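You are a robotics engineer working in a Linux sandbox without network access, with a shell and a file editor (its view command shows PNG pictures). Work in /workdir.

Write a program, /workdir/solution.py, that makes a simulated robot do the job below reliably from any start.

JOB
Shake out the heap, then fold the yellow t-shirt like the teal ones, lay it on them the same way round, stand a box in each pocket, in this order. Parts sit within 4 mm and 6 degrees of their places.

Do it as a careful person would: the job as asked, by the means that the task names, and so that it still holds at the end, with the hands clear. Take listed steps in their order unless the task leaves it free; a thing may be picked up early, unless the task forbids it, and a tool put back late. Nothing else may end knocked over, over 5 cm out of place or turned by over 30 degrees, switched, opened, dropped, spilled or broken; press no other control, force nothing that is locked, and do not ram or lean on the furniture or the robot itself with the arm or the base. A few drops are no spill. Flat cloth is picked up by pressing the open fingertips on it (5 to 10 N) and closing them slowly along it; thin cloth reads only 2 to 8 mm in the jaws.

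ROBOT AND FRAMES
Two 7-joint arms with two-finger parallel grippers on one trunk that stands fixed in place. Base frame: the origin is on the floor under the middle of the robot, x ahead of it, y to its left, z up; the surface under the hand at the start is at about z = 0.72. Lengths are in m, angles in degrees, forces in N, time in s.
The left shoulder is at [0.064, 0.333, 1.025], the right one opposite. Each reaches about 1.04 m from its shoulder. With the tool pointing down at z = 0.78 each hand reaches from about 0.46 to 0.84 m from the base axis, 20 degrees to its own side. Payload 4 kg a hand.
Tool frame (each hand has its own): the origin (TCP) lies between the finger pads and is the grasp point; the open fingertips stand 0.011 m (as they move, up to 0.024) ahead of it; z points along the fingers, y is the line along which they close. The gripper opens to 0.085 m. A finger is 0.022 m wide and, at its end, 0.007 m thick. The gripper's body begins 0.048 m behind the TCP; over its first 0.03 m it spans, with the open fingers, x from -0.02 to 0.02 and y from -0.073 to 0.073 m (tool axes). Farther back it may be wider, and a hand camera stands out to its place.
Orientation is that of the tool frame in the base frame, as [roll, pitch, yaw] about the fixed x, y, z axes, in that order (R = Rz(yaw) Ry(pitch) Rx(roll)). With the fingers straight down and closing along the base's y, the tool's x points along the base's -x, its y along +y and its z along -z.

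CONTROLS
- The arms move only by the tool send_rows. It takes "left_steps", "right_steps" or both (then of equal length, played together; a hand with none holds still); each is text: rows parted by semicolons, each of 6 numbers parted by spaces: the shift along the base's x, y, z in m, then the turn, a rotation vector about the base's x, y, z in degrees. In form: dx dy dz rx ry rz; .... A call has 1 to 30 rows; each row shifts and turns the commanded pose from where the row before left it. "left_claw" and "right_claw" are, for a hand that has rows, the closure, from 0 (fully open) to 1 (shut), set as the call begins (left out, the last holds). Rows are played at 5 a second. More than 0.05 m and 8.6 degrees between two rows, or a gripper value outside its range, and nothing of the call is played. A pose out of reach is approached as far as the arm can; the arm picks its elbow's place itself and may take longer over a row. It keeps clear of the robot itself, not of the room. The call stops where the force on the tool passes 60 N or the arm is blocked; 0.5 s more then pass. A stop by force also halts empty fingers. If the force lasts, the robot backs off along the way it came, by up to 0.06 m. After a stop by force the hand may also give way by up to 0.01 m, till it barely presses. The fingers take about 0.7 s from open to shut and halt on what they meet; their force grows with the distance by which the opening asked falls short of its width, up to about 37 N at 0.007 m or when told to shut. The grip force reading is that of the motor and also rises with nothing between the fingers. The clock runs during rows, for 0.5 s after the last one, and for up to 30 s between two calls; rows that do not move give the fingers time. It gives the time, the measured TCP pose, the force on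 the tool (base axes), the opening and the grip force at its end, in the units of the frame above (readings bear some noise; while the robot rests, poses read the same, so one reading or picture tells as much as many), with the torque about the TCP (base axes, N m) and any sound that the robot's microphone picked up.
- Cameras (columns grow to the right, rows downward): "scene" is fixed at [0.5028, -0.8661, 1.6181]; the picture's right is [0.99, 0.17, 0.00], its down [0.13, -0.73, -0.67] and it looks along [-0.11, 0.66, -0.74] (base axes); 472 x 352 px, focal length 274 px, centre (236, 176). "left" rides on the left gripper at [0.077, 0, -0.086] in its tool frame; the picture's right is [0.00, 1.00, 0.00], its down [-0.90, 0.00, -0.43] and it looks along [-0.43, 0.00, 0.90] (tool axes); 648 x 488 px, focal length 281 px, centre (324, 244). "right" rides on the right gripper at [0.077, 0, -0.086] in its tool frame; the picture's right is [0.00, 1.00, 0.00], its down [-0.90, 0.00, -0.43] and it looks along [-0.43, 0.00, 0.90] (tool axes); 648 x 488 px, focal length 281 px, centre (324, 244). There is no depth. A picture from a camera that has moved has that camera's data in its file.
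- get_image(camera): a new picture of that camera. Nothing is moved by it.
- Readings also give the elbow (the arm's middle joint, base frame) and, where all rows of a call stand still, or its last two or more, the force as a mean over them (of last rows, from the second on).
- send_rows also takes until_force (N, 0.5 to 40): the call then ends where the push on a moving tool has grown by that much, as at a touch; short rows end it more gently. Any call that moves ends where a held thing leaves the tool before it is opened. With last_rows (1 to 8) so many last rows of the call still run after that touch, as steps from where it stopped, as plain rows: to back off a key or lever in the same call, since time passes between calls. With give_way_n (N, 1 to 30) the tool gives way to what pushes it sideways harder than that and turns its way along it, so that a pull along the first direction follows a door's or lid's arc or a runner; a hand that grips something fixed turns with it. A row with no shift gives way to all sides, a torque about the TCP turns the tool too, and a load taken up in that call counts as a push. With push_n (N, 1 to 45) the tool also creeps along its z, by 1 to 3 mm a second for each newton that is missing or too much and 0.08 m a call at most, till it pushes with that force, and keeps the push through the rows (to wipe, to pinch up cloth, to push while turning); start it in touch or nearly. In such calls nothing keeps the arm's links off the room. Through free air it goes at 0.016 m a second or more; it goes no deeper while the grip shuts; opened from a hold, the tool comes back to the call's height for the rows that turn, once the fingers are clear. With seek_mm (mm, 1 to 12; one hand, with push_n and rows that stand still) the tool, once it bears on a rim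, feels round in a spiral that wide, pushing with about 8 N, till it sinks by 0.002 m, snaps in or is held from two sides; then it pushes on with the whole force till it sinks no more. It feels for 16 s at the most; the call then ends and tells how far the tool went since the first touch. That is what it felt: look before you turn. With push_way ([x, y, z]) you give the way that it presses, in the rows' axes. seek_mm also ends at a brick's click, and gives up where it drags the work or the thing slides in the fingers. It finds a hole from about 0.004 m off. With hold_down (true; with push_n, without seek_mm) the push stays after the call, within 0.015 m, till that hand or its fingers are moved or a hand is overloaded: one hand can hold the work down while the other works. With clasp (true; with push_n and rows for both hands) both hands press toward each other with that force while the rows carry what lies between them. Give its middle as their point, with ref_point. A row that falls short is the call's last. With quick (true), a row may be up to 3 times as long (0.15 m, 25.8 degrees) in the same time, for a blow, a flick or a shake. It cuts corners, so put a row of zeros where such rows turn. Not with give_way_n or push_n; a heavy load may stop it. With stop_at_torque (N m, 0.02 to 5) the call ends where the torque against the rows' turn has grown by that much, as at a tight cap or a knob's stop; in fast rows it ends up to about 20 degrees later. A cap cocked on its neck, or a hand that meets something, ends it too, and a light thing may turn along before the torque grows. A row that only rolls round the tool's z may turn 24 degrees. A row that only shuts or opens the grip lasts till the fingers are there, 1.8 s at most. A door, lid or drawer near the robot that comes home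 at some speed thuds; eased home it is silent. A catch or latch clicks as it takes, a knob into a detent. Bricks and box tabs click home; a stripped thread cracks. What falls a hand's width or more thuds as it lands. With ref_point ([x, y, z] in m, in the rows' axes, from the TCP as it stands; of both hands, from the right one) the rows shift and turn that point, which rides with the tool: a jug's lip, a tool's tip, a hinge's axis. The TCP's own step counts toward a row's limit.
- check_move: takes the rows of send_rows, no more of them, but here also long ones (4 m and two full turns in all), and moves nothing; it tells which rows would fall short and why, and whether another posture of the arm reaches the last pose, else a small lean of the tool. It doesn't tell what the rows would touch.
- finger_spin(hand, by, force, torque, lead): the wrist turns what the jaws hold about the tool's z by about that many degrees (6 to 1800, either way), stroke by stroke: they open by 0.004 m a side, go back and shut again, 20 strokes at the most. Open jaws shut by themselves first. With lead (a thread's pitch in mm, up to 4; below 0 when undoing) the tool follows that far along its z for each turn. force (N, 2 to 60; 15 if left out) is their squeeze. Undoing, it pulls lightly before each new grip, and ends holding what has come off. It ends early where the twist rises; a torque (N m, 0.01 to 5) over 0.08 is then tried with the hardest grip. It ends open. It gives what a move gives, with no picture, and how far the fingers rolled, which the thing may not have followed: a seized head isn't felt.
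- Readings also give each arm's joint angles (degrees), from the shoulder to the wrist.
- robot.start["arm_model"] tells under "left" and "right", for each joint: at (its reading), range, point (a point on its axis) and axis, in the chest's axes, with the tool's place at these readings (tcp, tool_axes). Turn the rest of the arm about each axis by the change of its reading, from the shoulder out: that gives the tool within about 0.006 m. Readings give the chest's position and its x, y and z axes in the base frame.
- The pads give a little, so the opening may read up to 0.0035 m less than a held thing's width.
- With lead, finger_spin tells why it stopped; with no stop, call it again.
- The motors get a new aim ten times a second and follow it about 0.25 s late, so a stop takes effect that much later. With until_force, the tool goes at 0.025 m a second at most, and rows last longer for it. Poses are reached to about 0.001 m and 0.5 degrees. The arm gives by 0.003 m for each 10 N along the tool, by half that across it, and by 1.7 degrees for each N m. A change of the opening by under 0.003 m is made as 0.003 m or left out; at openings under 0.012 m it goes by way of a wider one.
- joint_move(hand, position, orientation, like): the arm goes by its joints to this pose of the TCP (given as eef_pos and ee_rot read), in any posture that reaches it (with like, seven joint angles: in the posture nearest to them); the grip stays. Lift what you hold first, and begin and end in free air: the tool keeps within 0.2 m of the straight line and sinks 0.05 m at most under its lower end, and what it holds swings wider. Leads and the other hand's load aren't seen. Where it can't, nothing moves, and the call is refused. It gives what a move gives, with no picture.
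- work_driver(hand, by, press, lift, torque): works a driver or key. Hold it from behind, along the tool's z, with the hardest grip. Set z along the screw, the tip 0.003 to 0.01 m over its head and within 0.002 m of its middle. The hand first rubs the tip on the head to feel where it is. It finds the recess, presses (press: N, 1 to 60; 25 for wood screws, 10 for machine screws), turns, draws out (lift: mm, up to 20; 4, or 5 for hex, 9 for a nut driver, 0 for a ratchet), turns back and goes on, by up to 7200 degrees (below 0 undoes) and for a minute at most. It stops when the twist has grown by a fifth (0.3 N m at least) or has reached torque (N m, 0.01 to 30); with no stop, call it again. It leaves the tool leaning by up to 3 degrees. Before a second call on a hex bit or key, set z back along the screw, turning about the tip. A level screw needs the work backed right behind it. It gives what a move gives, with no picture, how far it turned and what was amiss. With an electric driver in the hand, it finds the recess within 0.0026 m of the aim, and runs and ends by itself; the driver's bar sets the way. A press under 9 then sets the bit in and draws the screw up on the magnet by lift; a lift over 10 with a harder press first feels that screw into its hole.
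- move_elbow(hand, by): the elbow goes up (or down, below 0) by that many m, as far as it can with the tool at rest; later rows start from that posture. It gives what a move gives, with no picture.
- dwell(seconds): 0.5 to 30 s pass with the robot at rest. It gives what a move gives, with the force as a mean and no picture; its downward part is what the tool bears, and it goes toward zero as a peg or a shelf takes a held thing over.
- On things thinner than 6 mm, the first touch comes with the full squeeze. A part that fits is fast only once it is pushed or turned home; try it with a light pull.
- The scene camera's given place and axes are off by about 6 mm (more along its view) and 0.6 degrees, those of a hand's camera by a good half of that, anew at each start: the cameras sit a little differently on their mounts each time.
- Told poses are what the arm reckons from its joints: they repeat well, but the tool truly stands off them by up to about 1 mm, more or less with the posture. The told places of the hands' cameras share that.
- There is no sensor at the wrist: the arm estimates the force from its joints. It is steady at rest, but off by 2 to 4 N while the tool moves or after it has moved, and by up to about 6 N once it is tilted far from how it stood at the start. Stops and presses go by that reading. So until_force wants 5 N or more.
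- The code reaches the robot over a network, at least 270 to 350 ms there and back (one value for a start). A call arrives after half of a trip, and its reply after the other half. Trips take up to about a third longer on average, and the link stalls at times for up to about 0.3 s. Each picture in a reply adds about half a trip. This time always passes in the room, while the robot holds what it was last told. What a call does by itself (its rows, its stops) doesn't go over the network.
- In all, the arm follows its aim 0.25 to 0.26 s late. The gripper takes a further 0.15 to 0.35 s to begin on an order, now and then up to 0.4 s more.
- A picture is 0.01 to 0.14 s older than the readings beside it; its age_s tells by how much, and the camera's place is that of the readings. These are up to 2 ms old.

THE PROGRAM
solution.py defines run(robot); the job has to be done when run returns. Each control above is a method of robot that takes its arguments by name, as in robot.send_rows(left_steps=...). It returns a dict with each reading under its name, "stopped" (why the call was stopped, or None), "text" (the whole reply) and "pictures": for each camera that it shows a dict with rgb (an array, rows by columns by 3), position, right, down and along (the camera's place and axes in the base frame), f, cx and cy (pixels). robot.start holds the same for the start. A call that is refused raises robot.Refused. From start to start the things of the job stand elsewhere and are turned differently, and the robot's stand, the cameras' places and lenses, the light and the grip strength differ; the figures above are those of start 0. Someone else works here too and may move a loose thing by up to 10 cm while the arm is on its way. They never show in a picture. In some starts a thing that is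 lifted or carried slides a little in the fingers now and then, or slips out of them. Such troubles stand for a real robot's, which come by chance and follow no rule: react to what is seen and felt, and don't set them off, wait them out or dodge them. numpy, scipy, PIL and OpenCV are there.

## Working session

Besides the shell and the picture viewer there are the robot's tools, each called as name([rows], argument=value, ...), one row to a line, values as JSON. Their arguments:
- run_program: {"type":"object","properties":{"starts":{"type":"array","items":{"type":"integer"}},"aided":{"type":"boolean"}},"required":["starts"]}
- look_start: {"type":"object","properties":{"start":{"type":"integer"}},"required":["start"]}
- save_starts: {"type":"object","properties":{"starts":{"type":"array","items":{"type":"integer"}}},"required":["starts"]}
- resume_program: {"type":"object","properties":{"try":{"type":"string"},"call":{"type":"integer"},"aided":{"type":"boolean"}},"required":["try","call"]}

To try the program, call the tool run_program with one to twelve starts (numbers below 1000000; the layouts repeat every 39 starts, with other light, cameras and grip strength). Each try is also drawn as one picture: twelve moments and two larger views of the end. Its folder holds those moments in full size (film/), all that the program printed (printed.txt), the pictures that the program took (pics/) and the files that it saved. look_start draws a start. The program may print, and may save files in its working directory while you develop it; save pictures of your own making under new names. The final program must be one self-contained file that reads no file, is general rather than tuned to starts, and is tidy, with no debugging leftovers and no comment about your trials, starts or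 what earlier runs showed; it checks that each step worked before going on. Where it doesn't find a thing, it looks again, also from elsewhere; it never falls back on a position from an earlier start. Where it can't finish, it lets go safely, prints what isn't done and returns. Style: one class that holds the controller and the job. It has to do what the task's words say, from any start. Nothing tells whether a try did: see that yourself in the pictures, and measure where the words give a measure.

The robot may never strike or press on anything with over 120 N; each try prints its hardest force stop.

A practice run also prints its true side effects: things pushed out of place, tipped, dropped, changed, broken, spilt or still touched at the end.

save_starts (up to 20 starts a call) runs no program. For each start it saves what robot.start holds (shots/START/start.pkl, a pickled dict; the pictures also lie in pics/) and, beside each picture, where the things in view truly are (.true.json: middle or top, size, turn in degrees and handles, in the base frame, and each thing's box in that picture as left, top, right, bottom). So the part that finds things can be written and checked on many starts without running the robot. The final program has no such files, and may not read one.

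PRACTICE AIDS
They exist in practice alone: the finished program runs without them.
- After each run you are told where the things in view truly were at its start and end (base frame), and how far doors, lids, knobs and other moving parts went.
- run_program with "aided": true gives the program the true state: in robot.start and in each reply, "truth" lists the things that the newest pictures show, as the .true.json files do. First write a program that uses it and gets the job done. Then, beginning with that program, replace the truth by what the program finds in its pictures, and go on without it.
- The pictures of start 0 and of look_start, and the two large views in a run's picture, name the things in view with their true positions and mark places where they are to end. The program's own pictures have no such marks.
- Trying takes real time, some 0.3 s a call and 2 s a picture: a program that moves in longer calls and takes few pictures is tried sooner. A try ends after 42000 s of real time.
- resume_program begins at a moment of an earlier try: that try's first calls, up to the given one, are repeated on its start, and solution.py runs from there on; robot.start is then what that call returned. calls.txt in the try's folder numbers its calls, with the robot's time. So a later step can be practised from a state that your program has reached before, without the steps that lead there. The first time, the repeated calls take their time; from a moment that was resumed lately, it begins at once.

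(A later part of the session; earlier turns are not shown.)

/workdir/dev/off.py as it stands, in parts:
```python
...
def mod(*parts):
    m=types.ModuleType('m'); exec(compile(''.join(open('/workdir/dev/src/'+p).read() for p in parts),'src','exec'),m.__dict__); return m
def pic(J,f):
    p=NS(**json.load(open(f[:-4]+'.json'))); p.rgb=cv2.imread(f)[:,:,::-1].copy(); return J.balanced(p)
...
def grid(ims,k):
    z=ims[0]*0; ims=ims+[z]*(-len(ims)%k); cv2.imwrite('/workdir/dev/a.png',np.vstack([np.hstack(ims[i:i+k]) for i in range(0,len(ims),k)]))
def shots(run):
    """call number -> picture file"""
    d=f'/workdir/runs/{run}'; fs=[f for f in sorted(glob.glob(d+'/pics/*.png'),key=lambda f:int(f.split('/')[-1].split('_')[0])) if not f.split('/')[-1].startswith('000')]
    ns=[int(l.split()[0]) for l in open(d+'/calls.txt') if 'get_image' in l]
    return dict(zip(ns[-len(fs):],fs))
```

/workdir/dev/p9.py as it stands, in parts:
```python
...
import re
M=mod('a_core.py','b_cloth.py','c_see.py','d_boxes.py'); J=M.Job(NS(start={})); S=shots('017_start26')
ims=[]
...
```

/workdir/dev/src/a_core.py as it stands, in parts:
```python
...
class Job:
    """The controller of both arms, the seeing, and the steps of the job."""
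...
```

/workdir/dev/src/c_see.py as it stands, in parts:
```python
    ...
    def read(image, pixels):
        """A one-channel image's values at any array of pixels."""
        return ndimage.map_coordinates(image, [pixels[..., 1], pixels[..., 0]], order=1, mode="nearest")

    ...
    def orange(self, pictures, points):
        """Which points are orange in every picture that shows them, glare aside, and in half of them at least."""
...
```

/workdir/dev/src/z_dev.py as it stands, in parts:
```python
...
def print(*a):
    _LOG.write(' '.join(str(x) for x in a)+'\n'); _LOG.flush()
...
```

run_program(starts=[6,7,5,24,26,2,11,12,27,31], aided=true)

```text
start 6: the program ran to its end; ended at 1040 s after 572 calls; force stops 0; side effects: none; picture: runs/018_start6/film.png
truly, at the start (base frame, m): yellow t-shirt middle [0.674, 0.443, 0.752], its own corners (two of the hem, then the upper outer ends) [[0.704, 0.369, 0.721], [0.673, 0.435, 0.721], [0.752, 0.521, 0.721], [0.619, 0.366, 0.721]], the middle of its top edge [0.67, 0.53, 0.725], 21% lying open; wafer cube box middle [0.258, -0.601, 0.757], turned 153.0 degrees; wafer cube box middle [0.339, -0.578, 0.757], turned 79.0 degrees; wafer cube box middle [0.408, -0.596, 0.757], turned -90.0 degrees; wafer cube box middle [0.478, -0.634, 0.757], turned -107.0 degrees; wafer cube box middle [0.54, -0.601, 0.757], turned -92.0 degrees; strawberry wafer multipack middle [0.751, -0.606, 0.977], turned 87.0 degrees; pandan wafer multipack middle [0.751, -0.609, 0.889], turned 87.0 degrees; cubes board middle [0.402, -0.596, 0.723], turned -92.0 degrees; folded teal t-shirt middle [0.467, -0.378, 0.755], turned -90.0 degrees; strawberry wafer multipack middle [0.817, -0.608, 0.977], turned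 87.0 degrees; folded teal t-shirt middle [0.47, -0.382, 0.734], turned -90.0 degrees; near empty carton flap middle [0.729, -0.285, 1.004], turned to 212.0 degrees (shut 0.0, open 190.0); pandan wafer multipack middle [0.738, -0.82, 0.889], turned 87.0 degrees; prize tray middle [0.41, -0.38, 0.733], turned -90.0 degrees; strawberry wafer multipack middle [0.883, -0.614, 0.977], turned 87.0 degrees
truly, at the end (base frame, m): yellow t-shirt middle [0.674, 0.443, 0.752], its own corners (two of the hem, then the upper outer ends) [[0.704, 0.369, 0.721], [0.673, 0.435, 0.721], [0.752, 0.521, 0.721], [0.619, 0.366, 0.721]], the middle of its top edge [0.67, 0.53, 0.725], 21% lying open; wafer cube box middle [0.306, -0.42, 0.755], turned 90.0 degrees; wafer cube box middle [0.305, -0.341, 0.755], turned 90.0 degrees; wafer cube box middle [0.248, -0.46, 0.755], turned -90.0 degrees; wafer cube box middle [0.249, -0.38, 0.755], turned -90.0 degrees; wafer cube box middle [0.544, -0.605, 0.757], turned -92.0 degrees; pandan wafer multipack middle [0.751, -0.609, 0.889], turned 87.0 degrees; cubes board middle [0.402, -0.596, 0.723], turned -92.0 degrees; strawberry wafer multipack middle [0.751, -0.606, 0.977], turned 87.0 degrees; folded teal t-shirt middle [0.468, -0.379, 0.755], turned -90.0 degrees; folded teal t-shirt middle [0.472, -0.382, 0.734], turned -90.0 degrees; pandan wafer multipack middle [0.738, -0.82, 0.889], turned 87.0 degrees; prize tray middle [0.412, -0.38, 0.733], turned -90.0 degrees; pandan wafer multipack middle [0.804, -0.826, 0.889], turned 87.0 degrees; low blue crate middle [0.876, -0.761, 0.845], turned -93.0 degrees; cardboard liner middle [0.876, -0.761, 0.843], turned -93.0 degrees
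truly, parts that move: near empty carton flap turns from 0 (shut) to 190 (open) degrees: 212 at the start, 212 to 212 on the way, 212 at the end

start 7: the program ran to its end; ended at 1095 s after 611 calls; force stops 0; side effects: none; picture: runs/018_start7/film.png
truly, at the start (base frame, m): yellow t-shirt middle [0.708, 0.423, 0.752], its own corners (two of the hem, then the upper outer ends) [[0.705, 0.343, 0.721], [0.704, 0.416, 0.721], [0.811, 0.463, 0.721], [0.626, 0.375, 0.721]], the middle of its top edge [0.739, 0.504, 0.725], 20% lying open; wafer cube box middle [0.27, -0.57, 0.756], turned -13.0 degrees; wafer cube box middle [0.358, -0.609, 0.757], turned 75.0 degrees; wafer cube box middle [0.536, -0.608, 0.757], turned 72.0 degrees; wafer cube box middle [0.44, -0.68, 0.737], turned -170.0 degrees; wafer cube box middle [0.635, -0.583, 0.755], turned 21.0 degrees; cubes board middle [0.45, -0.575, 0.723], turned -90.0 degrees; folded teal t-shirt middle [0.517, -0.378, 0.755], turned -90.0 degrees; folded teal t-shirt middle [0.52, -0.382, 0.734], turned -90.0 degrees; prize tray middle [0.46, -0.38, 0.733], turned -90.0 degrees; strawberry wafer multipack middle [0.801, -0.606, 0.977], turned 87.0 degrees; pandan wafer multipack middle [0.801, -0.609, 0.889], turned 87.0 degrees; left full carton flap middle [0.534, -0.905, 1.122], turned to 243.0 degrees (shut 0.0, open 190.0); near empty carton flap middle [0.779, -0.285, 1.004], turned to 212.0 degrees (shut 0.0, open 190.0); strawberry wafer multipack middle [0.867, -0.608, 0.977], turned 87.0 degrees; strawberry wafer multipack middle [0.867, -0.615, 0.889], turned 87.0 degrees
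truly, at the end (base frame, m): yellow t-shirt middle [0.708, 0.423, 0.752], its own corners (two of the hem, then the upper outer ends) [[0.705, 0.343, 0.721], [0.704, 0.416, 0.721], [0.811, 0.463, 0.721], [0.626, 0.375, 0.721]], the middle of its top edge [0.739, 0.504, 0.725], 20% lying open; wafer cube box middle [0.263, -0.57, 0.755], turned -11.0 degrees; wafer cube box middle [0.358, -0.609, 0.757], turned 75.0 degrees; wafer cube box middle [0.536, -0.608, 0.757], turned 72.0 degrees; wafer cube box middle [0.44, -0.68, 0.737], turned -170.0 degrees; wafer cube box middle [0.635, -0.583, 0.755], turned 21.0 degrees; cubes board middle [0.45, -0.575, 0.723], turned -90.0 degrees; prize tray middle [0.463, -0.376, 0.733], turned -90.0 degrees; folded teal t-shirt middle [0.52, -0.374, 0.755], turned -90.0 degrees; folded teal t-shirt middle [0.523, -0.378, 0.734], turned -91.0 degrees
truly, parts that move: left full carton flap turns from 0 (shut) to 190 (open) degrees: 243 at the start, 243 to 243 on the way, 243 at the end; near empty carton flap turns from 0 (shut) to 190 (open) degrees: 212 at the start, 212 to 212 on the way, 212 at the end

start 5: the program ran to its end; ended at 442 s after 264 calls; force stops 0; side effects: none; picture: runs/018_start5/film.png
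truly, at the start (base frame, m): yellow t-shirt middle [0.831, 0.514, 0.752], its own corners (two of the hem, then the upper outer ends) [[0.812, 0.437, 0.721], [0.826, 0.509, 0.721], [0.94, 0.532, 0.721], [0.741, 0.485, 0.721]], the middle of its top edge [0.878, 0.588, 0.725], 21% lying open; wafer cube box middle [0.408, -0.51, 0.757], turned 65.0 degrees; wafer cube box middle [0.493, -0.485, 0.757], turned 15.0 degrees; wafer cube box middle [0.558, -0.494, 0.757], turned -80.0 degrees; wafer cube box middle [0.623, -0.485, 0.757], turned -84.0 degrees; wafer cube box middle [0.723, -0.572, 0.737], turned 21.0 degrees; cubes board middle [0.552, -0.495, 0.723], turned -82.0 degrees; left full carton flap middle [0.634, -0.805, 1.122], turned to 243.0 degrees (shut 0.0, open 190.0); folded teal t-shirt middle [0.617, -0.278, 0.755], turned -90.0 degrees; strawberry wafer multipack middle [0.901, -0.506, 0.977], turned 87.0 degrees; prize tray middle [0.56, -0.28, 0.733], turned -90.0 degrees; folded teal t-shirt middle [0.62, -0.282, 0.734], turned -90.0 degrees; pandan wafer multipack middle [0.888, -0.721, 0.889], turned 87.0 degrees; near empty carton flap middle [0.879, -0.185, 1.004], turned to 212.0 degrees (shut 0.0, open 190.0); strawberry wafer multipack middle [0.967, -0.508, 0.977], turned 87.0 degrees
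truly, at the end (base frame, m): yellow t-shirt middle [0.831, 0.514, 0.752], its own corners (two of the hem, then the upper outer ends) [[0.812, 0.437, 0.721], [0.826, 0.509, 0.721], [0.94, 0.532, 0.721], [0.741, 0.485, 0.721]], the middle of its top edge [0.878, 0.588, 0.725], 21% lying open; wafer cube box middle [0.453, -0.32, 0.755], turned 90.0 degrees; wafer cube box middle [0.454, -0.241, 0.755], turned 90.0 degrees; wafer cube box middle [0.397, -0.36, 0.755], turned -90.0 degrees; wafer cube box middle [0.397, -0.28, 0.755], turned -90.0 degrees; wafer cube box middle [0.397, -0.2, 0.755], turned -91.0 degrees; prize tray middle [0.56, -0.28, 0.733], turned -90.0 degrees; folded teal t-shirt middle [0.617, -0.278, 0.755], turned -90.0 degrees; folded teal t-shirt middle [0.62, -0.282, 0.734], turned -90.0 degrees; cubes board middle [0.552, -0.495, 0.723], turned -82.0 degrees
truly, parts that move: left full carton flap turns from 0 (shut) to 190 (open) degrees: 243 at the start, 243 to 243 on the way, 243 at the end; near empty carton flap turns from 0 (shut) to 190 (open) degrees: 212 at the start, 212 to 212 on the way, 212 at the end; cardboard liner flap turns from 0 (shut) to 93 (open) degrees: 93 at the start, 93 to 93 on the way, 93 at the end

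start 24: the program ran to its end; ended at 828 s after 484 calls; force stops 0; side effects: none; picture: runs/018_start24/film.png
truly, at the start (base frame, m): yellow t-shirt middle [0.799, 0.408, 0.752], its own corners (two of the hem, then the upper outer ends) [[0.806, 0.328, 0.721], [0.796, 0.401, 0.721], [0.896, 0.46, 0.721], [0.723, 0.35, 0.721]], the middle of its top edge [0.819, 0.493, 0.725], 21% lying open; wafer cube box middle [0.413, -0.679, 0.737], turned 178.0 degrees; wafer cube box middle [0.544, -0.675, 0.737], turned 177.0 degrees; wafer cube box middle [0.556, -0.563, 0.757], turned -133.0 degrees; wafer cube box middle [0.622, -0.575, 0.757], turned -92.0 degrees; wafer cube box middle [0.694, -0.611, 0.757], turned -60.0 degrees; prize tray middle [0.56, -0.38, 0.733], turned -90.0 degrees; folded teal t-shirt middle [0.617, -0.378, 0.755], turned -90.0 degrees; cubes board middle [0.55, -0.575, 0.723], turned -90.0 degrees; folded teal t-shirt middle [0.62, -0.382, 0.734], turned -90.0 degrees
truly, at the end (base frame, m): yellow t-shirt middle [0.799, 0.408, 0.752], its own corners (two of the hem, then the upper outer ends) [[0.806, 0.328, 0.721], [0.796, 0.401, 0.721], [0.896, 0.46, 0.721], [0.723, 0.35, 0.721]], the middle of its top edge [0.819, 0.493, 0.725], 21% lying open; wafer cube box middle [0.397, -0.301, 0.755], turned 89.0 degrees; wafer cube box middle [0.397, -0.38, 0.755], turned -90.0 degrees; wafer cube box middle [0.453, -0.341, 0.755], turned -90.0 degrees; wafer cube box middle [0.454, -0.42, 0.755], turned -89.0 degrees; wafer cube box middle [0.396, -0.46, 0.755], turned -90.0 degrees; prize tray middle [0.56, -0.381, 0.733], turned -90.0 degrees; folded teal t-shirt middle [0.617, -0.379, 0.755], turned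 -90.0 degrees; cubes board middle [0.55, -0.575, 0.723], turned -90.0 degrees; folded teal t-shirt middle [0.62, -0.382, 0.734], turned -90.0 degrees; barcode reader clear key middle [0.416, 0.438, 0.763], slid to -0.0 (shut 0.0, open 0.002)
truly, parts that move: barcode reader clear key slides from 0 (shut) to 2 (open) mm: -0 at the start, -0 to -0 on the way, -0 at the end; left full carton flap turns from 0 (shut) to 190 (open) degrees: 243 at the start, 243 to 243 on the way, 243 at the end; near empty carton flap turns from 0 (shut) to 190 (open) degrees: 212 at the start, 212 to 212 on the way, 212 at the end; cardboard liner flap turns from 0 (shut) to 93 (open) degrees: 93 at the start, 93 to 93 on the way, 93 at the end

start 26: the program ran to its end; ended at 873 s after 488 calls; force stops 0; side effects: none; picture: runs/018_start26/film.png
truly, at the start (base frame, m): yellow t-shirt middle [0.778, 0.414, 0.752], its own corners (two of the hem, then the upper outer ends) [[0.761, 0.337, 0.721], [0.773, 0.409, 0.721], [0.886, 0.435, 0.721], [0.689, 0.382, 0.721]], the middle of its top edge [0.823, 0.489, 0.725], 21% lying open; wafer cube box middle [0.316, -0.547, 0.755], turned 131.0 degrees; wafer cube box middle [0.441, -0.633, 0.756], turned -67.0 degrees; wafer cube box middle [0.506, -0.575, 0.757], turned -88.0 degrees; wafer cube box middle [0.573, -0.638, 0.755], turned 84.0 degrees; wafer cube box middle [0.66, -0.623, 0.757], turned -45.0 degrees; prize tray middle [0.51, -0.38, 0.733], turned -90.0 degrees; cubes board middle [0.5, -0.575, 0.723], turned -90.0 degrees; folded teal t-shirt middle [0.567, -0.378, 0.755], turned -90.0 degrees; folded teal t-shirt middle [0.57, -0.382, 0.734], turned -90.0 degrees; near empty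 carton flap middle [0.829, -0.285, 1.004], turned to 212.0 degrees (shut 0.0, open 190.0)
truly, at the end (base frame, m): yellow t-shirt middle [0.778, 0.414, 0.752], its own corners (two of the hem, then the upper outer ends) [[0.761, 0.337, 0.721], [0.773, 0.409, 0.721], [0.886, 0.435, 0.721], [0.689, 0.382, 0.721]], the middle of its top edge [0.823, 0.489, 0.725], 21% lying open; wafer cube box middle [0.405, -0.421, 0.755], turned 89.0 degrees; wafer cube box middle [0.403, -0.341, 0.755], turned -90.0 degrees; wafer cube box middle [0.348, -0.382, 0.755], turned -90.0 degrees; wafer cube box middle [0.346, -0.302, 0.755], turned 90.0 degrees; wafer cube box middle [0.443, -0.654, 0.74], turned 174.0 degrees; cubes board middle [0.5, -0.575, 0.723], turned -90.0 degrees; left full carton flap middle [0.584, -0.905, 1.122], turned to 243.0 degrees (shut 0.0, open 190.0); prize tray middle [0.51, -0.381, 0.733], turned -90.0 degrees; folded teal t-shirt middle [0.567, -0.379, 0.755], turned -89.0 degrees; folded teal t-shirt middle [0.571, -0.382, 0.734], turned -90.0 degrees; strawberry wafer multipack middle [0.851, -0.606, 0.977], turned 87.0 degrees
truly, parts that move: near empty carton flap turns from 0 (shut) to 190 (open) degrees: 212 at the start, 212 to 212 on the way, 212 at the end; left full carton flap turns from 0 (shut) to 190 (open) degrees: 243 at the start, 243 to 243 on the way, 243 at the end; cardboard liner flap turns from 0 (shut) to 93 (open) degrees: 93 at the start, 93 to 93 on the way, 93 at the end

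start 2: the program ran to its end; ended at 714 s after 390 calls; force stops 0; side effects: none; picture: runs/018_start2/film.png
truly, at the start (base frame, m): yellow t-shirt middle [0.695, 0.763, 0.752], its own corners (two of the hem, then the upper outer ends) [[0.69, 0.684, 0.721], [0.691, 0.757, 0.721], [0.799, 0.801, 0.721], [0.612, 0.717, 0.721]], the middle of its top edge [0.728, 0.844, 0.725], 20% lying open; wafer cube box middle [0.316, -0.285, 0.757], turned 94.0 degrees; wafer cube box middle [0.409, -0.278, 0.757], turned -93.0 degrees; wafer cube box middle [0.475, -0.282, 0.757], turned -91.0 degrees; wafer cube box middle [0.541, -0.286, 0.757], turned -95.0 degrees; wafer cube box middle [0.607, -0.289, 0.757], turned -93.0 degrees; folded teal t-shirt middle [0.517, -0.078, 0.755], turned -90.0 degrees; folded teal t-shirt middle [0.52, -0.082, 0.734], turned -90.0 degrees; cubes board middle [0.469, -0.282, 0.723], turned -93.0 degrees; prize tray middle [0.46, -0.08, 0.733], turned -90.0 degrees; strawberry wafer multipack middle [0.801, -0.306, 0.977], turned 87.0 degrees; near empty carton flap middle [0.779, 0.016, 1.004], turned to 212.0 degrees (shut 0.0, open 190.0); pandan wafer multipack middle [0.801, -0.308, 0.889], turned 87.0 degrees; strawberry wafer multipack middle [0.867, -0.308, 0.977], turned 87.0 degrees; left full carton flap middle [0.534, -0.605, 1.122], turned to 243.0 degrees (shut 0.0, open 190.0); cardboard liner flap middle [0.942, -0.199, 0.94], turned to 93.0 degrees (shut 0.0, open 93.0)
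truly, at the end (base frame, m): yellow t-shirt middle [0.695, 0.763, 0.752], its own corners (two of the hem, then the upper outer ends) [[0.69, 0.684, 0.721], [0.691, 0.757, 0.721], [0.799, 0.801, 0.721], [0.612, 0.717, 0.721]], the middle of its top edge [0.728, 0.844, 0.725], 20% lying open; wafer cube box middle [0.354, -0.118, 0.755], turned 89.0 degrees; wafer cube box middle [0.355, -0.038, 0.755], turned -91.0 degrees; wafer cube box middle [0.296, -0.157, 0.755], turned -91.0 degrees; wafer cube box middle [0.298, -0.077, 0.755], turned -90.0 degrees; wafer cube box middle [0.299, 0.003, 0.755], turned -91.0 degrees; prize tray middle [0.46, -0.078, 0.733], turned -90.0 degrees; folded teal t-shirt middle [0.517, -0.077, 0.755], turned -90.0 degrees; folded teal t-shirt middle [0.52, -0.081, 0.734], turned -91.0 degrees; cubes board middle [0.469, -0.282, 0.723], turned -93.0 degrees
truly, parts that move: near empty carton flap turns from 0 (shut) to 190 (open) degrees: 212 at the start, 212 to 212 on the way, 212 at the end; left full carton flap turns from 0 (shut) to 190 (open) degrees: 243 at the start, 243 to 243 on the way, 243 at the end; cardboard liner flap turns from 0 (shut) to 93 (open) degrees: 93 at the start, 93 to 93 on the way, 93 at the end

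start 11: the program ran to its end; ended at 802 s after 457 calls; force stops 0; side effects: none; picture: runs/018_start11/film.png
truly, at the start (base frame, m): yellow t-shirt middle [0.854, 0.601, 0.752], its own corners (two of the hem, then the upper outer ends) [[0.856, 0.522, 0.721], [0.85, 0.594, 0.721], [0.954, 0.648, 0.721], [0.775, 0.548, 0.721]], the middle of its top edge [0.879, 0.685, 0.725], 21% lying open; wafer cube box middle [0.45, -0.428, 0.757], turned -94.0 degrees; wafer cube box middle [0.527, -0.402, 0.757], turned -114.0 degrees; wafer cube box middle [0.529, -0.476, 0.757], turned 155.0 degrees; wafer cube box middle [0.648, -0.435, 0.757], turned -94.0 degrees; wafer cube box middle [0.741, -0.414, 0.757], turned -111.0 degrees; prize tray middle [0.61, -0.23, 0.733], turned -90.0 degrees; folded teal t-shirt middle [0.667, -0.229, 0.755], turned -90.0 degrees; cubes board middle [0.576, -0.433, 0.723], turned -92.0 degrees; folded teal t-shirt middle [0.67, -0.232, 0.734], turned -90.0 degrees; near empty carton flap middle [0.929, -0.135, 1.004], turned to 212.0 degrees (shut 0.0, open 190.0)
truly, at the end (base frame, m): yellow t-shirt middle [0.854, 0.601, 0.752], its own corners (two of the hem, then the upper outer ends) [[0.856, 0.522, 0.721], [0.85, 0.594, 0.721], [0.954, 0.648, 0.721], [0.775, 0.548, 0.721]], the middle of its top edge [0.879, 0.685, 0.725], 21% lying open; wafer cube box middle [0.509, -0.269, 0.755], turned -91.0 degrees; wafer cube box middle [0.501, -0.189, 0.761], turned -91.0 degrees; wafer cube box middle [0.452, -0.309, 0.755], turned 90.0 degrees; wafer cube box middle [0.452, -0.229, 0.774], turned -86.0 degrees; wafer cube box middle [0.738, -0.409, 0.757], turned -112.0 degrees; prize tray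 middle [0.616, -0.231, 0.733], turned -91.0 degrees; folded teal t-shirt middle [0.673, -0.23, 0.755], turned -90.0 degrees; folded teal t-shirt middle [0.676, -0.233, 0.734], turned -91.0 degrees; cubes board middle [0.576, -0.433, 0.723], turned -92.0 degrees
truly, parts that move: near empty carton flap turns from 0 (shut) to 190 (open) degrees: 212 at the start, 212 to 212 on the way, 212 at the end; cardboard liner flap turns from 0 (shut) to 93 (open) degrees: 93 at the start, 93 to 93 on the way, 93 at the end

start 12: the program ran to its end; ended at 614 s after 350 calls; force stops 0; side effects: none; picture: runs/018_start12/film.png
truly, at the start (base frame, m): yellow t-shirt middle [0.75, 0.55, 0.752], its own corners (two of the hem, then the upper outer ends) [[0.76, 0.471, 0.721], [0.747, 0.543, 0.721], [0.845, 0.606, 0.721], [0.677, 0.49, 0.721]], the middle of its top edge [0.767, 0.636, 0.725], 21% lying open; wafer cube box middle [0.374, -0.425, 0.757], turned -92.0 degrees; wafer cube box middle [0.44, -0.425, 0.757], turned -90.0 degrees; wafer cube box middle [0.505, -0.4, 0.757], turned 142.0 degrees; wafer cube box middle [0.478, -0.525, 0.737], turned -26.0 degrees; wafer cube box middle [0.577, -0.408, 0.757], turned -49.0 degrees; folded teal t-shirt middle [0.567, -0.228, 0.755], turned -90.0 degrees; cubes board middle [0.5, -0.425, 0.723], turned -90.0 degrees; folded teal t-shirt middle [0.57, -0.232, 0.734], turned -90.0 degrees; prize tray middle [0.51, -0.23, 0.733], turned -90.0 degrees; near empty carton flap middle [0.829, -0.135, 1.004], turned to 212.0 degrees (shut 0.0, open 190.0); pandan wafer multipack middle [0.851, -0.459, 0.889], turned 87.0 degrees
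truly, at the end (base frame, m): yellow t-shirt middle [0.75, 0.55, 0.752], its own corners (two of the hem, then the upper outer ends) [[0.76, 0.471, 0.721], [0.747, 0.543, 0.721], [0.845, 0.606, 0.721], [0.677, 0.49, 0.721]], the middle of its top edge [0.767, 0.636, 0.725], 21% lying open; wafer cube box middle [0.405, -0.27, 0.755], turned -89.0 degrees; wafer cube box middle [0.404, -0.19, 0.755], turned -90.0 degrees; wafer cube box middle [0.349, -0.31, 0.755], turned 90.0 degrees; wafer cube box middle [0.348, -0.15, 0.755], turned -90.0 degrees; wafer cube box middle [0.348, -0.229, 0.755], turned -90.0 degrees; prize tray middle [0.511, -0.23, 0.733], turned -90.0 degrees; cubes board middle [0.5, -0.425, 0.723], turned -90.0 degrees; folded teal t-shirt middle [0.568, -0.228, 0.755], turned -90.0 degrees; folded teal t-shirt middle [0.571, -0.232, 0.734], turned -90.0 degrees
truly, parts that move: near empty carton flap turns from 0 (shut) to 190 (open) degrees: 212 at the start, 212 to 212 on the way, 212 at the end

start 27: the program ran to its end; ended at 916 s after 546 calls; force stops 0; side effects: none; picture: runs/018_start27/film.png
truly, at the start (base frame, m): yellow t-shirt middle [0.74, 0.522, 0.752], its own corners (two of the hem, then the upper outer ends) [[0.748, 0.443, 0.721], [0.737, 0.516, 0.721], [0.836, 0.577, 0.721], [0.665, 0.464, 0.721]], the middle of its top edge [0.758, 0.608, 0.725], 21% lying open; wafer cube box middle [0.373, -0.514, 0.757], turned 22.0 degrees; wafer cube box middle [0.447, -0.506, 0.757], turned 69.0 degrees; wafer cube box middle [0.514, -0.494, 0.757], turned -20.0 degrees; wafer cube box middle [0.571, -0.503, 0.757], turned -99.0 degrees; wafer cube box middle [0.563, -0.57, 0.754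], turned 179.0 degrees; cubes board middle [0.499, -0.494, 0.723], turned -97.0 degrees; folded teal t-shirt middle [0.567, -0.278, 0.755], turned -90.0 degrees; prize tray middle [0.51, -0.28, 0.733], turned -90.0 degrees; folded teal t-shirt middle [0.57, -0.282, 0.734], turned -90.0 degrees; strawberry wafer multipack middle [0.851, -0.506, 0.977], turned 87.0 degrees; pandan wafer multipack middle [0.851, -0.508, 0.889], turned 87.0 degrees; near empty carton flap middle [0.829, -0.184, 1.004], turned to 212.0 degrees (shut 0.0, open 190.0)
truly, at the end (base frame, m): yellow t-shirt middle [0.74, 0.522, 0.752], its own corners (two of the hem, then the upper outer ends) [[0.748, 0.443, 0.721], [0.737, 0.516, 0.721], [0.836, 0.577, 0.721], [0.665, 0.464, 0.721]], the middle of its top edge [0.758, 0.608, 0.725], 21% lying open; wafer cube box middle [0.406, -0.322, 0.755], turned 90.0 degrees; wafer cube box middle [0.406, -0.243, 0.755], turned 91.0 degrees; wafer cube box middle [0.515, -0.5, 0.757], turned -17.0 degrees; wafer cube box middle [0.571, -0.503, 0.757], turned -99.0 degrees; wafer cube box middle [0.35, -0.363, 0.755], turned 91.0 degrees; cubes board middle [0.499, -0.494, 0.723], turned -97.0 degrees; folded teal t-shirt middle [0.57, -0.279, 0.755], turned -89.0 degrees; folded teal t-shirt middle [0.574, -0.282, 0.734], turned -90.0 degrees; prize tray middle [0.513, -0.281, 0.733], turned -90.0 degrees; strawberry wafer multipack middle [0.851, -0.506, 0.977], turned 87.0 degrees
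truly, parts that move: near empty carton flap turns from 0 (shut) to 190 (open) degrees: 212 at the start, 212 to 212 on the way, 212 at the end; cardboard liner flap turns from 0 (shut) to 93 (open) degrees: 93 at the start, 93 to 93 on the way, 93 at the end

start 31: the program ran to its end; ended at 488 s after 273 calls; force stops 0; side effects: none; picture: runs/018_start31/film.png
truly, at the start (base frame, m): yellow t-shirt middle [0.692, 0.436, 0.752], its own corners (two of the hem, then the upper outer ends) [[0.703, 0.357, 0.721], [0.689, 0.429, 0.721], [0.785, 0.494, 0.721], [0.62, 0.374, 0.721]], the middle of its top edge [0.707, 0.522, 0.725], 20% lying open; wafer cube box middle [0.561, -0.554, 0.757], turned -103.0 degrees; wafer cube box middle [0.345, -0.546, 0.757], turned 21.0 degrees; wafer cube box middle [0.237, -0.558, 0.757], turned -6.0 degrees; wafer cube box middle [0.416, -0.621, 0.757], turned 19.0 degrees; wafer cube box middle [0.573, -0.622, 0.757], turned 166.0 degrees; strawberry wafer multipack middle [0.751, -0.606, 0.977], turned 87.0 degrees; cubes board middle [0.405, -0.578, 0.723], turned -91.0 degrees; pandan wafer multipack middle [0.751, -0.609, 0.889], turned 87.0 degrees; folded teal t-shirt middle [0.467, -0.378, 0.755], turned -90.0 degrees; strawberry wafer multipack middle [0.817, -0.608, 0.977], turned 87.0 degrees; folded teal t-shirt middle [0.47, -0.382, 0.734], turned -90.0 degrees; pandan wafer multipack middle [0.738, -0.82, 0.889], turned 87.0 degrees; prize tray middle [0.41, -0.38, 0.733], turned -90.0 degrees; near empty carton flap middle [0.729, -0.285, 1.004], turned to 212.0 degrees (shut 0.0, open 190.0); strawberry wafer multipack middle [0.883, -0.614, 0.977], turned 87.0 degrees
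truly, at the end (base frame, m): yellow t-shirt middle [0.692, 0.436, 0.752], its own corners (two of the hem, then the upper outer ends) [[0.703, 0.357, 0.721], [0.689, 0.429, 0.721], [0.785, 0.494, 0.721], [0.62, 0.374, 0.721]], the middle of its top edge [0.707, 0.522, 0.725], 20% lying open; wafer cube box middle [0.247, -0.379, 0.755], turned -91.0 degrees; wafer cube box middle [0.303, -0.34, 0.755], turned 90.0 degrees; wafer cube box middle [0.304, -0.42, 0.755], turned -90.0 degrees; wafer cube box middle [0.246, -0.46, 0.755], turned 90.0 degrees; wafer cube box middle [0.246, -0.302, 0.755], turned 90.0 degrees; prize tray middle [0.41, -0.38, 0.733], turned -90.0 degrees; folded teal t-shirt middle [0.467, -0.379, 0.755], turned -90.0 degrees; folded teal t-shirt middle [0.47, -0.382, 0.734], turned -90.0 degrees; cubes board middle [0.405, -0.578, 0.723], turned -91.0 degrees
truly, parts that move: near empty carton flap turns from 0 (shut) to 190 (open) degrees: 212 at the start, 212 to 212 on the way, 212 at the end; cardboard liner flap turns from 0 (shut) to 93 (open) degrees: 93 at the start, 93 to 93 on the way, 93 at the end
```

```bash
cd /workdir/runs; for s in 6 7 5 24 26 2 11 12 27 31; do f=018_start$s/log.txt; echo "$s tried $(grep -c tried $f) above $(grep -c above $f) | $(grep -v -E '^#|^box|^  #|^reset' $f | sort | uniq -c | tr -s ' ' | tr '\n' ';')"; done; echo; sed -n 1,40p 018_start7/log.txt | cut -c1-175
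```

```text
6 tried 36 above 5 |  1 FAILED not every pocket holds a box; 6 the box would not go down into its place;
7 tried 33 above 0 |  1 FAILED not every pocket holds a box; 11 the box would not go down into its place;
5 tried 5 above 7 | 
24 tried 13 above 7 |  3 the box would not go down into its place;
26 tried 17 above 5 |  1 FAILED not every pocket holds a box; 1 a move was stopped: stopped in row 21 (right hand): the held thing left the tool; the commanded pose is now the measured one; 1 a move was stopped: stopped in row 5 (right hand): the held thing left the tool; the commanded pose is now the measured one; 4 the box would not go down into its place;
2 tried 9 above 7 |  1 FAILED not every pocket holds a box; 2 something is in the fingers' way; 1 the box is no longer where it was; 1 the pockets are no longer where they were;
11 tried 17 above 5 |  1 FAILED not every pocket holds a box; 2 something is in the fingers' way; 4 the box would not go down into its place;
12 tried 8 above 9 | 
27 tried 25 above 3 |  1 FAILED not every pocket holds a box; 8 the box would not go down into its place;
31 tried 12 above 4 |  1 a move was stopped: stopped in row 16 (right hand): the held thing left the tool; the commanded pose is now the measured one; 1 the box would not go down into its place;

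#12 t=31 calib [  0.2976  -0.3802   0.745  -90.0838] [-0.0025  0.0014  0.0109  0.0048  0.0052 -0.0007] 0.90
#16 t=39 pockets [-0.0001  0.0002 -0.     -0.0248] 0.85
reset right [ 33. -29.  90. 136.  30.  42.  97.]
box [ 0.271 -0.57   0.755] tilt 10 share 0.88 err [ 0.6 -0.1 -1.3] yaw 0 truetilt 11 cost 7 0 0.034 [267, -570, 780, 168, -2, -4] [354, -419, 780, -90, 0, 6]
#34 t=74 hover [0.4 0.  0. ] 1.00 | r [258, -570, 830, 168, -2, -4] F[-1, 0, 0] gap 0.0505 j[14, -20, 62, 28]
#40 t=83 held [-3.3  0.5  1.5] [-0.5 -3.3  0.3] 0.77 grip 9.6 | r [258, -570, 885, 168, -2, -4] F[0, -1, -1] gap 0.0328 j[17, -14, 56, 40]
#43 t=89 held [-0.  -0.8 -1.9] [-0.2 -0.8  0.5] 0.63 grip 9.5 | r [355, -416, 815, -90, 0, 9] F[-2, -1, -1] gap 0.0328 j[-1, 23, 76, 25]
#43 t=89 rim [ 0.3  0.  -0.1 -7.5] 0.77 | r [355, -416, 815, -90, 0, 9] F[-2, -1, -1] gap 0.0328 j[-1, 23, 76, 25]
#45 t=94 held [7.1 0.  3.9] [ 2.1 23.2  1.4] 0.47 grip 9.0 | r [354, -415, 795, -90, -1, 10] F[0, 0, 0] gap 0.0328 j[2, 27, 72, 21]
#45 t=94 tried [-16.6  -2.6   3. ] | r [354, -415, 795, -90, -1, 10] F[0, 0, 0] gap 0.0328 j[2, 27, 72, 21]
#48 t=98 held [-7.8 -0.3 -3.3] [ -1.3 -22.9  -1.6] 0.70 grip 9.4 | r [354, -423, 818, -88, 2, -13] F[-1, 0, 0] gap 0.0328 j[-29, 3, 115, 31]
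#48 t=98 rim [ 0.  -0.5 -0.  63.4] 0.96 | r [354, -423, 818, -88, 2, -13] F[-1, 0, 0] gap 0.0328 j[-29, 3, 115, 31]
#50 t=101 held [ 0.6 -0.   1.7] [-0.3  1.3 -0.5] 0.73 grip 9.4 | r [354, -415, 814, -89, 0, 10] F[-1, -1, -1] gap 0.0328 j[-1, 25, 74, 24]
#50 t=101 rim [ 0.3 -0.1  0.1 15.8] 0.79 | r [354, -415, 814, -89, 0, 10] F[-1, -1, -1] gap 0.0328 j[-1, 25, 74, 24]
#52 t=105 held [7.2 0.8 1.3] [ 1.2 21.8  1.6] 0.47 grip 9.6 | r [354, -415, 797, -90, 0, 9] F[0, 0, 0] gap 0.0328 j[1, 24, 75, 20]
#52 t=105 tried [-15.5  -2.3   0.2] | r [354, -415, 797, -90, 0, 9] F[0, 0, 0] gap 0.0328 j[1, 24, 75, 20]
#55 t=110 held [-7.5 -0.6 -2.6] [ -0.4 -22.3  -1.3] 0.73 grip 9.2 | r [354, -423, 817, -88, 1, -13] F[-1, -1, 0] gap 0.0328 j[-27, 2, 116, 32]
#55 t=110 rim [-0.2  0.1  0.1 11.9] 0.97 | r [354, -423, 817, -88, 1, -13] F[-1, -1, 0] gap 0.0328 j[-27, 2, 116, 32]
#57 t=112 held [0.2 0.  0.3] [-0.7  0.1 -0.2] 0.70 grip 9.1 | r [354, -414, 815, -90, 0, 9] F[-1, 0, 0] gap 0.0328 j[0, 24, 75, 23]
#57 t=112 rim [  0.3   0.3  -0.  -60. ] 0.77 | r [354, -414, 815, -90, 0, 9] F[-1, 0, 0] gap 0.0328 j[0, 24, 75, 23]
#59 t=117 held [7.4 0.6 2.5] [ 2.5 22.3  2.4] 0.53 grip 9.1 | r [355, -415, 796, -89, 0, 9] F[-1, 0, 1] gap 0.0328 j[1, 25, 74, 20]
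#59 t=117 tried [-15.5  -3.7   1.3] | r [355, -415, 796, -89, 0, 9] F[-1, 0, 1] gap 0.0328 j[1, 25, 74, 20]
#62 t=121 held [-7.7 -0.6 -3.2] [ -2.  -22.2  -2.5] 0.70 grip 9.5 | r [354, -422, 817, -88, 3, -13] F[-1, 0, 1] gap 0.0328 j[-28, 1, 118, 30]
#62 t=121 rim [-0.1 -0.   0.  37.8] 0.95 | r [354, -422, 817, -88, 3, -13] F[-1, 0, 1] gap 0.0328 j[-28, 1, 118, 30]
the box would not go down into its place
#71 t=138 pockets [-0.      0.0005 -0.0003 -0.0565] 0.86
box [ 0.27  -0.57   0.755] tilt 10 share 0.96 err [ 0.1 -0.1 -0.9] yaw 0 truetilt 11 cost 8 0 0.034 [267, -570, 781, 167, -2, -4] [354, -418, 780, -90, 0, 6]
#88 t=168 hover [ 0.1  0.2 -0.4] 1.00 | r [258, -570, 830, 168, -2, -4] F[0, 0, 0] gap 0.0505 j[24, -27, 70, 30]
#94 t=176 held [-2.8  0.2 -0. ] [ 0.  -2.8  0.3] 0.73 grip 9.4 | r [257, -571, 885, 167, -2, -4] F[0, -1, -2] gap 0.0328 j[30, -18, 60, 41]
#97 t=183 held [-0.6 -0.8  1.1] [ 0.2  0.5 -0.4] 0.67 grip 9.1 | r [354, -416, 814, -90, 0, 9] F[-1, -1, 0] gap 0.0328 j[7, 14, 86, 22]
#97 t=183 rim [ 0.1 -0.2  0.1 31.5] 0.77 | r [354, -416, 814, -90, 0, 9] F[-1, -1, 0] gap 0.0328 j[7, 14, 86, 22]
#99 t=187 held [ 8.1 -1.   0.7] [ 0.9 22.7 -0.8] 0.50 grip 9.1 | r [354, -414, 796, -91, 0, 9] F[-1, 0, 1] gap 0.0328 j[9, 14, 85, 18]
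#99 t=187 tried [-15.    0.2  -0.3] | r [354, -414, 796, -91, 0, 9] F[-1, 0, 1] gap 0.0328 j[9, 14, 85, 18]
#102 t=191 held [-8.3  0.8 -1.6] [ -0.5 -22.7   1. ] 0.77 grip 9.3 | r [353, -424, 815, -91, 1, -15] F[-2, 0, -1] gap 0.0328 j[-19, -8, 124, 32]
#102 t=191 rim [ 0.2 -0.   0.1 17.4] 0.94 | r [353, -424, 815, -91, 1, -15] F[-2, 0, -1] gap 0.0328 j[-19, -8, 124, 32]
#104 t=194 held [0.6 0.1 1.3] [-0.3  1.  -0.4] 0.77 grip 9.4 | r [354, -415, 814, -90, 0, 8] F[-1, 0, 0] gap 0.0328 j[7, 14, 86, 22]
#104 t=194 rim [0.3 0.3 0.3 0.7] 0.78 | r [354, -415, 814, -90, 0, 8] F[-1, 0, 0] gap 0.0328 j[7, 14, 86, 22]
#106 t=198 held [6.1 0.8 1.6] [ 2.2 20.2  3.2] 0.67 grip 9.4 | r [355, -415, 796, -90, 0, 7] F[-1, 0, 0] gap 0.0328 j[7, 13, 87, 19]
#106 t=198 tried [-14.8  -3.5   0.4] | r [355, -415, 796, -90, 0, 7] F[-1, 0, 0] gap 0.0328 j[7, 13, 87, 19]
#109 t=202 held [-6.4 -0.5 -3.2] [ -1.9 -20.5  -2.5] 0.70 grip 9.2 | r [355, -422, 817, -88, 3, -13] F[-1, 0, -1] gap 0.0328 j[-20, -6, 126, 30]
```

```bash
cd /workdir/dev; cat > p10.py <<'E'
from off import *
import re
M=mod('a_core.py','b_cloth.py','c_see.py','d_boxes.py'); J=M.Job(NS(start={})); ims=[]
for s in (7,6,27,11,24,26,31):
    S=shots(f'018_start{s}'); L=open(f'../runs/018_start{s}/log.txt').read().split('\n'); n=0
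    for i,l in enumerate(L):
        if ' tried ' in l and np.linalg.norm(np.array(re.search(r'tried \[([^\]]*)',l)[1].split(),float))>4:
            k=int(l.split()[0][1:]); n+=1
            if n in (1,4):
                print(s,l[:75],L[i-1].split('|')[0][12:]); 
                p=pic(J,S[k]); im=np.clip(p.rgb[150:420,214:434,::-1]*1.4,0,255).astype('u1'); cs,_=cv2.findContours(p.orange[150:420,214:434].astype('u1'),cv2.RETR_LIST,cv2.CHAIN_APPROX_NONE); cv2.drawContours(im,cs,-1,(0,255,0),1)
                cv2.putText(im,f'{s}/{k}',(5,20),0,.6,(255,255,0),2); ims.append(im)
grid(ims,7)
E
python3 p10.py
```

```text
7 #45 t=94 tried [-16.6  -2.6   3. ] | r [354, -415, 795, -90, -1, 10] F[0, 0 d [7.1 0.  3.9] [ 2.1 23.2  1.4] 0.47 grip 9.0 
7 #99 t=187 tried [-15.    0.2  -0.3] | r [354, -414, 796, -91, 0, 9] F[-1, 0 ld [ 8.1 -1.   0.7] [ 0.9 22.7 -0.8] 0.50 grip 9.1 
6 #80 t=143 tried [-4.5  0.3  0.9] | r [309, -340, 796, -180, 0, 8] F[2, -1,  ld [0.2 1.  0.7] [-5.4 -0.1  0.3] 0.80 grip 7.6 
6 #166 t=286 tried [-5.4 -0.1  1.5] | r [253, -380, 795, 180, 0, 14] F[0, 0,  eld [0.2 1.7 1. ] [-7.1  0.3  0.4] 0.70 grip 6.9 
27 #116 t=203 tried [-10.2   2.1  -0.6] | r [349, -363, 808, 89, 0, 1] F[0, 0, eld [ 6.8  0.5 -0.3] [-2.  13.9 -0.8] 0.73 grip 8.2 
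27 #169 t=293 tried [-12.4   1.7  -0.8] | r [348, -362, 795, 90, 1, 2] F[1, 0, eld [ 4.6  0.3 -0.4] [-1.8 17.  -1.2] 0.63 grip 8.4 
11 #185 t=312 tried [-9.6  1.3 -3.2] | r [448, -149, 798, -91, -1, -2] F[-1, 0 eld [-1.3 -0.5 -2. ] [  1.7 -11.    1.1] 0.60 grip 11.9 
11 #239 t=405 tried [-9.6  1.6 -2.8] | r [448, -150, 798, -89, -1, -1] F[-1, 0 eld [-2.8 -0.2 -2. ] [  1.9 -12.4  -1.1] 0.63 grip 8.6 
24 #232 t=404 tried [-10.2   2.2  -1.1] | r [397, -381, 795, 90, 0, 1] F[-1, - eld [-4.5  0.7 -0.7] [  1.4 -14.9  -1.3] 0.80 grip 6.7 
24 #294 t=504 tried [-9.9 -2.3 -1.9] | r [396, -380, 794, 90, 1, 1] F[0, -2, 1 eld [-5.3 -0.7 -1.7] [ -1.8 -15.7   1.7] 0.77 grip 6.5 
26 #150 t=276 tried [-11.4  -2.3  -0.7] | r [346, -462, 796, 90, 0, 3] F[0, -1 eld [-5.7 -0.4  0.8] [ -1.7 -16.6   1.1] 0.60 grip 8.9 
26 #248 t=447 tried [-10.4  -0.9  -2.1] | r [347, -459, 794, 91, 0, 2] F[0, -2 eld [ 4.9 -0.6 -2. ] [ 1.5 15.8 -0.6] 0.63 grip 9.2 
31 #116 t=216 tried [-4.9  0.1  1.1] | r [254, -460, 801, 179, -1, 14] F[1, 1, eld [0.3 2.2 0.7] [-6.5  0.2  0.3] 0.80 grip 8.8 
31 #203 t=367 tried [-16.7  -2.9   6.3] | r [256, -300, 795, -180, 0, 23] F[2, eld [0.5 4.3 4.9] [-21.1   2.9   1.6] 0.57 grip 9.8 
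```

View /workdir/dev/a.png

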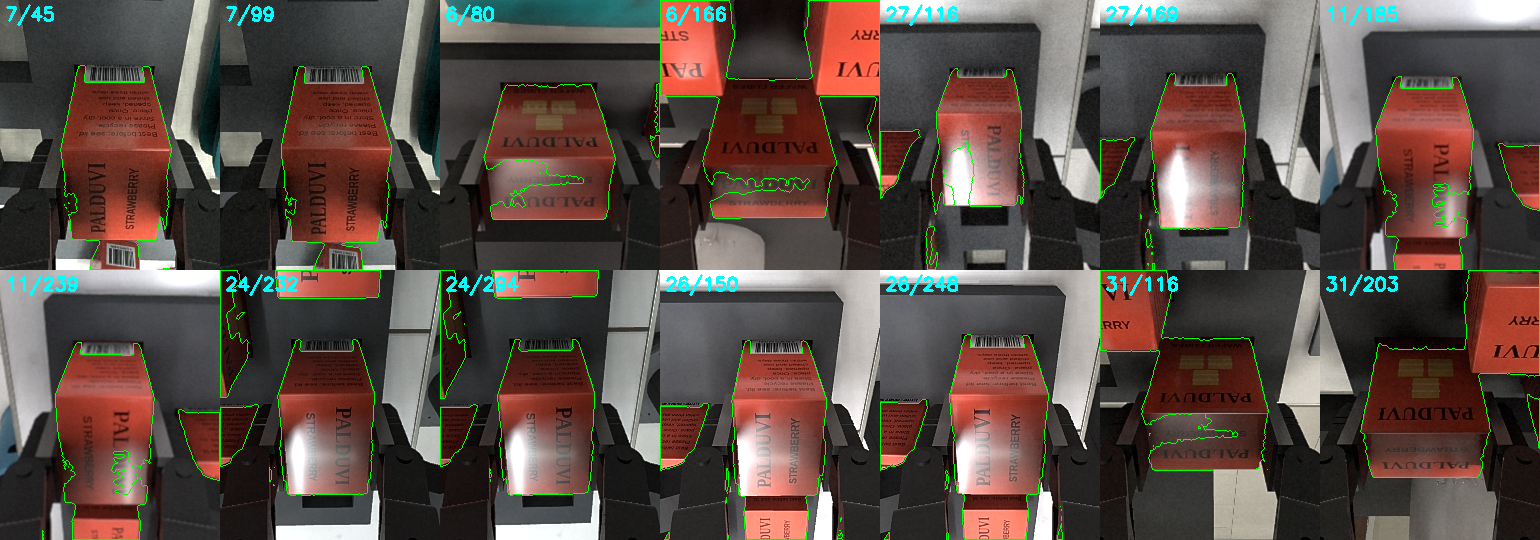

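```bash
cd /workdir/runs; f(){ grep -v -E " (rim|held|pockets) " 018_start$1/log.txt | grep -v reset | sed -E 's/ gap.*//; s/ t=[0-9]+//; s/ +/ /g' | cut -c1-150; }; echo 2; f 2 | grep -v -E "tried|sits . \[[^]]*\] [0-3]\.. 0.[789]" | tail -32; echo 11; f 11 | grep -v -E "tried|sits . \[[^]]*\] [0-3]\.. 0.[789]"| head -24;  echo 26; f 26 | grep -B4 -A2 "^a move"; echo 31; f 31 | grep -B3 -A2 "^a move"
```

```text
2
the box is no longer where it was
#144 sits 0 [1.4 1.2 1.2] 4.1 0.82
box [ 0.462 -0.272 0.757] tilt 1 share 0.89 err [-0.9 0.3 -0.1] yaw 0 truetilt 0 cost 10 3 0.048 [463, -272, 783, 171, 1, 1] [297, -80, 779, 180, 0, 0
#162 hover [ 0.6 0.2 -0.1] 1.00 | r [463, -271, 832, 171, 0, 1] F[0, 0, 0]
#174 above 0.0000 | r [301, -81, 782, 180, 0, 3] F[0, 2, 1]
#180 sits 3 [0.2 1.2 1.2] 4.3 0.83
box [ 0.606 -0.29 0.756] tilt 0 share 0.98 err [-0.6 -0.6 -0.5] yaw 0 truetilt 0 cost 20 4 0.034 [606, -289, 782, 86, 0, 0] [298, 0, 780, -90, 0, 0]
#197 hover [0.7 1.7 0.6] 0.83 | r [606, -289, 832, 86, 0, -1] F[0, 1, 0]
#221 above 0.0003 | r [298, -2, 785, -90, 0, 4] F[2, -4, 6]
#227 sits 4 [-1.6 1.7 0.7] 5.0 0.52
box [ 0.298 -0.005 0.763] tilt 33 share 0.92 err [ 0.5 -0. -0.4] yaw 0 truetilt 32 cost 23 4 0.034 [298, -18, 785, 90, 0, 28] [298, 0, 779, -90, 0, -6
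#244 hover [ 4.1 -3.9 -0.5] 0.63 | r [298, -46, 827, 90, 0, 28] F[1, 2, 1]
something is in the fingers' way
#252 sits 4 [ 1.3 -1.2 13.6] 7.1 0.53
box [ 0.299 -0.005 0.762] tilt 32 share 0.96 err [ 0.6 -0. -0.6] yaw 0 truetilt 32 cost 20 4 0.034 [299, -19, 784, 90, 0, 33] [298, 1, 779, -90, 0, 0]
#269 hover [ 3.6 3.5 -1.1] 0.47 | r [299, -46, 827, 90, 0, 33] F[1, 1, -2]
something is in the fingers' way
#278 sits 3 [-0.4 1.5 1.5] 5.3 0.73
#278 sits 4 [ 2.1 -0.2 17.9] 5.2 0.60
box [ 0.299 -0.005 0.762] tilt 32 share 0.94 err [ 0.6 -0.2 -0.7] yaw 0 truetilt 32 cost 20 4 0.034 [298, -19, 784, 90, 0, 32] [298, 1, 780, -90, 0, 0
#295 hover [ 2.2 2.3 -0.8] 0.63 | r [298, -46, 827, 90, 0, 33] F[-2, 1, -2]
#310 above 0.0003 | r [299, 0, 783, -90, 0, 3] F[-2, -7, 7]
#316 sits 4 [-0.5 -1.6 9.4] 2.8 0.58
box [ 0.299 -0.005 0.763] tilt 32 share 0.92 err [ 0.1 -0.5 0. ] yaw 0 truetilt 31 cost 21 4 0.034 [299, -18, 785, 89, 1, 32] [300, 2, 779, -91, 0, 0]
#334 hover [-4.1 0.2 -0.4] 0.60 | r [299, -46, 827, 89, 1, 33] F[0, 1, -2]
#359 sits 3 [0. 1.6 1.2] 5.6 0.77
#359 sits 4 [-1. 4.7 3.3] 5.4 0.37
box [0.298 0.007 0.776] tilt 2 share 0.87 err [ 0.7 0.5 -0.8] yaw 0 truetilt 0 cost 13 4 0.048 [298, 6, 802, -166, -2, 0] [298, 2, 780, 179, 0, 0]
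#376 hover [-0.1 -0.4 -0.3] 1.00 | r [298, 4, 852, -166, -2, 1] F[0, 2, -1]
#388 above 0.0005 | r [302, 1, 782, 180, -1, 2] F[-1, 2, 0]
FAILED not every pocket holds a box
#390 end | r [302, 1, 885, 180, -1, 2] F[0, 2, -2]
11
#12 calib [ 0.4467 -0.2296 0.7452 -90.332 ] [ 0.0022 -0.0011 0.0015 0.0018 -0.0046 0.002 ] 0.91
box [ 0.45 -0.428 0.758] tilt 1 share 0.97 err [ 0.1 -0.2 0.6] yaw 0 truetilt 0 cost 1 0 0.048 [450, -428, 784, 175, 1, 0] [503, -270, 780, 180, 0, 0]
#33 hover [-0.3 0.4 -0.9] 1.00 | r [450, -426, 833, 175, 1, 0] F[0, -2, 0]
#45 above 0.0012 | r [505, -269, 783, 179, 1, 1] F[-1, -2, 2]
box [ 0.526 -0.403 0.757] tilt 3 share 0.87 err [-1.4 -0.7 0.5] yaw 0 truetilt 0 cost 5 1 0.048 [527, -402, 783, 155, 3, 1] [504, -190, 780, 180, 0, 0
#68 hover [1.4 1.3 0.4] 1.00 | r [529, -400, 833, 155, 3, 1] F[-1, -2, -1]
#80 above 0.0004 | r [508, -189, 783, -180, 2, 3] F[0, -1, 0]
box [ 0.529 -0.476 0.757] tilt 0 share 0.97 err [-1.3 0.5 -0.5] yaw 0 truetilt 0 cost 10 2 0.048 [529, -476, 783, -115, -1, 0] [446, -310, 780, 180, 0
#104 hover [ 0.2 -0.5 -0.7] 1.00 | r [529, -476, 832, -115, 0, 0] F[0, 0, 0]
#116 above 0.0005 | r [449, -310, 782, -180, -1, 2] F[-1, 0, 2]
box [ 0.647 -0.435 0.757] tilt 1 share 0.91 err [-0.6 -0.4 0.1] yaw 0 truetilt 0 cost 11 3 0.048 [648, -435, 783, 175, 2, 1] [446, -230, 780, 180, 0, 
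#139 hover [0.4 0.6 0.6] 1.00 | r [649, -432, 834, 175, 1, 1] F[-1, 0, 0]
#151 above 0.0009 | r [450, -230, 783, 180, 0, 2] F[0, 0, 1]
#157 sits 0 [1.3 1.3 2.5] 4.2 0.83
box [ 0.74 -0.414 0.757] tilt 2 share 0.91 err [-1.4 0.1 -0. ] yaw 0 truetilt 0 cost 22 4 0.034 [740, -414, 783, -112, -1, -4] [447, -151, 780, -90, 0
#174 hover [ 0.4 -1.3 1.6] 0.90 | r [741, -414, 832, -112, -1, -4] F[0, 0, 0]
the box would not go down into its place
#211 sits 3 [-0. -1.3 2.1] 4.6 0.82
box [ 0.738 -0.414 0.757] tilt 3 share 0.90 err [-1. -0.7 -0.1] yaw 0 truetilt 0 cost 21 4 0.034 [738, -414, 783, -112, -1, -3] [447, -150, 780, -90, 
#228 hover [-0.7 -2. -0.6] 0.83 | r [740, -411, 832, -112, -1, -3] F[0, 0, 1]
the box would not go down into its place
box [ 0.738 -0.411 0.756] tilt 1 share 0.93 err [-1.1 -0.2 -1.1] yaw 0 truetilt 0 cost 19 4 0.034 [738, -411, 782, -112, 0, 1] [447, -149, 780, -90, 0
#282 hover [-1. -2.8 0. ] 0.87 | r [738, -410, 832, -112, 0, 1] F[0, -1, -1]
the box would not go down into its place
26
31
```

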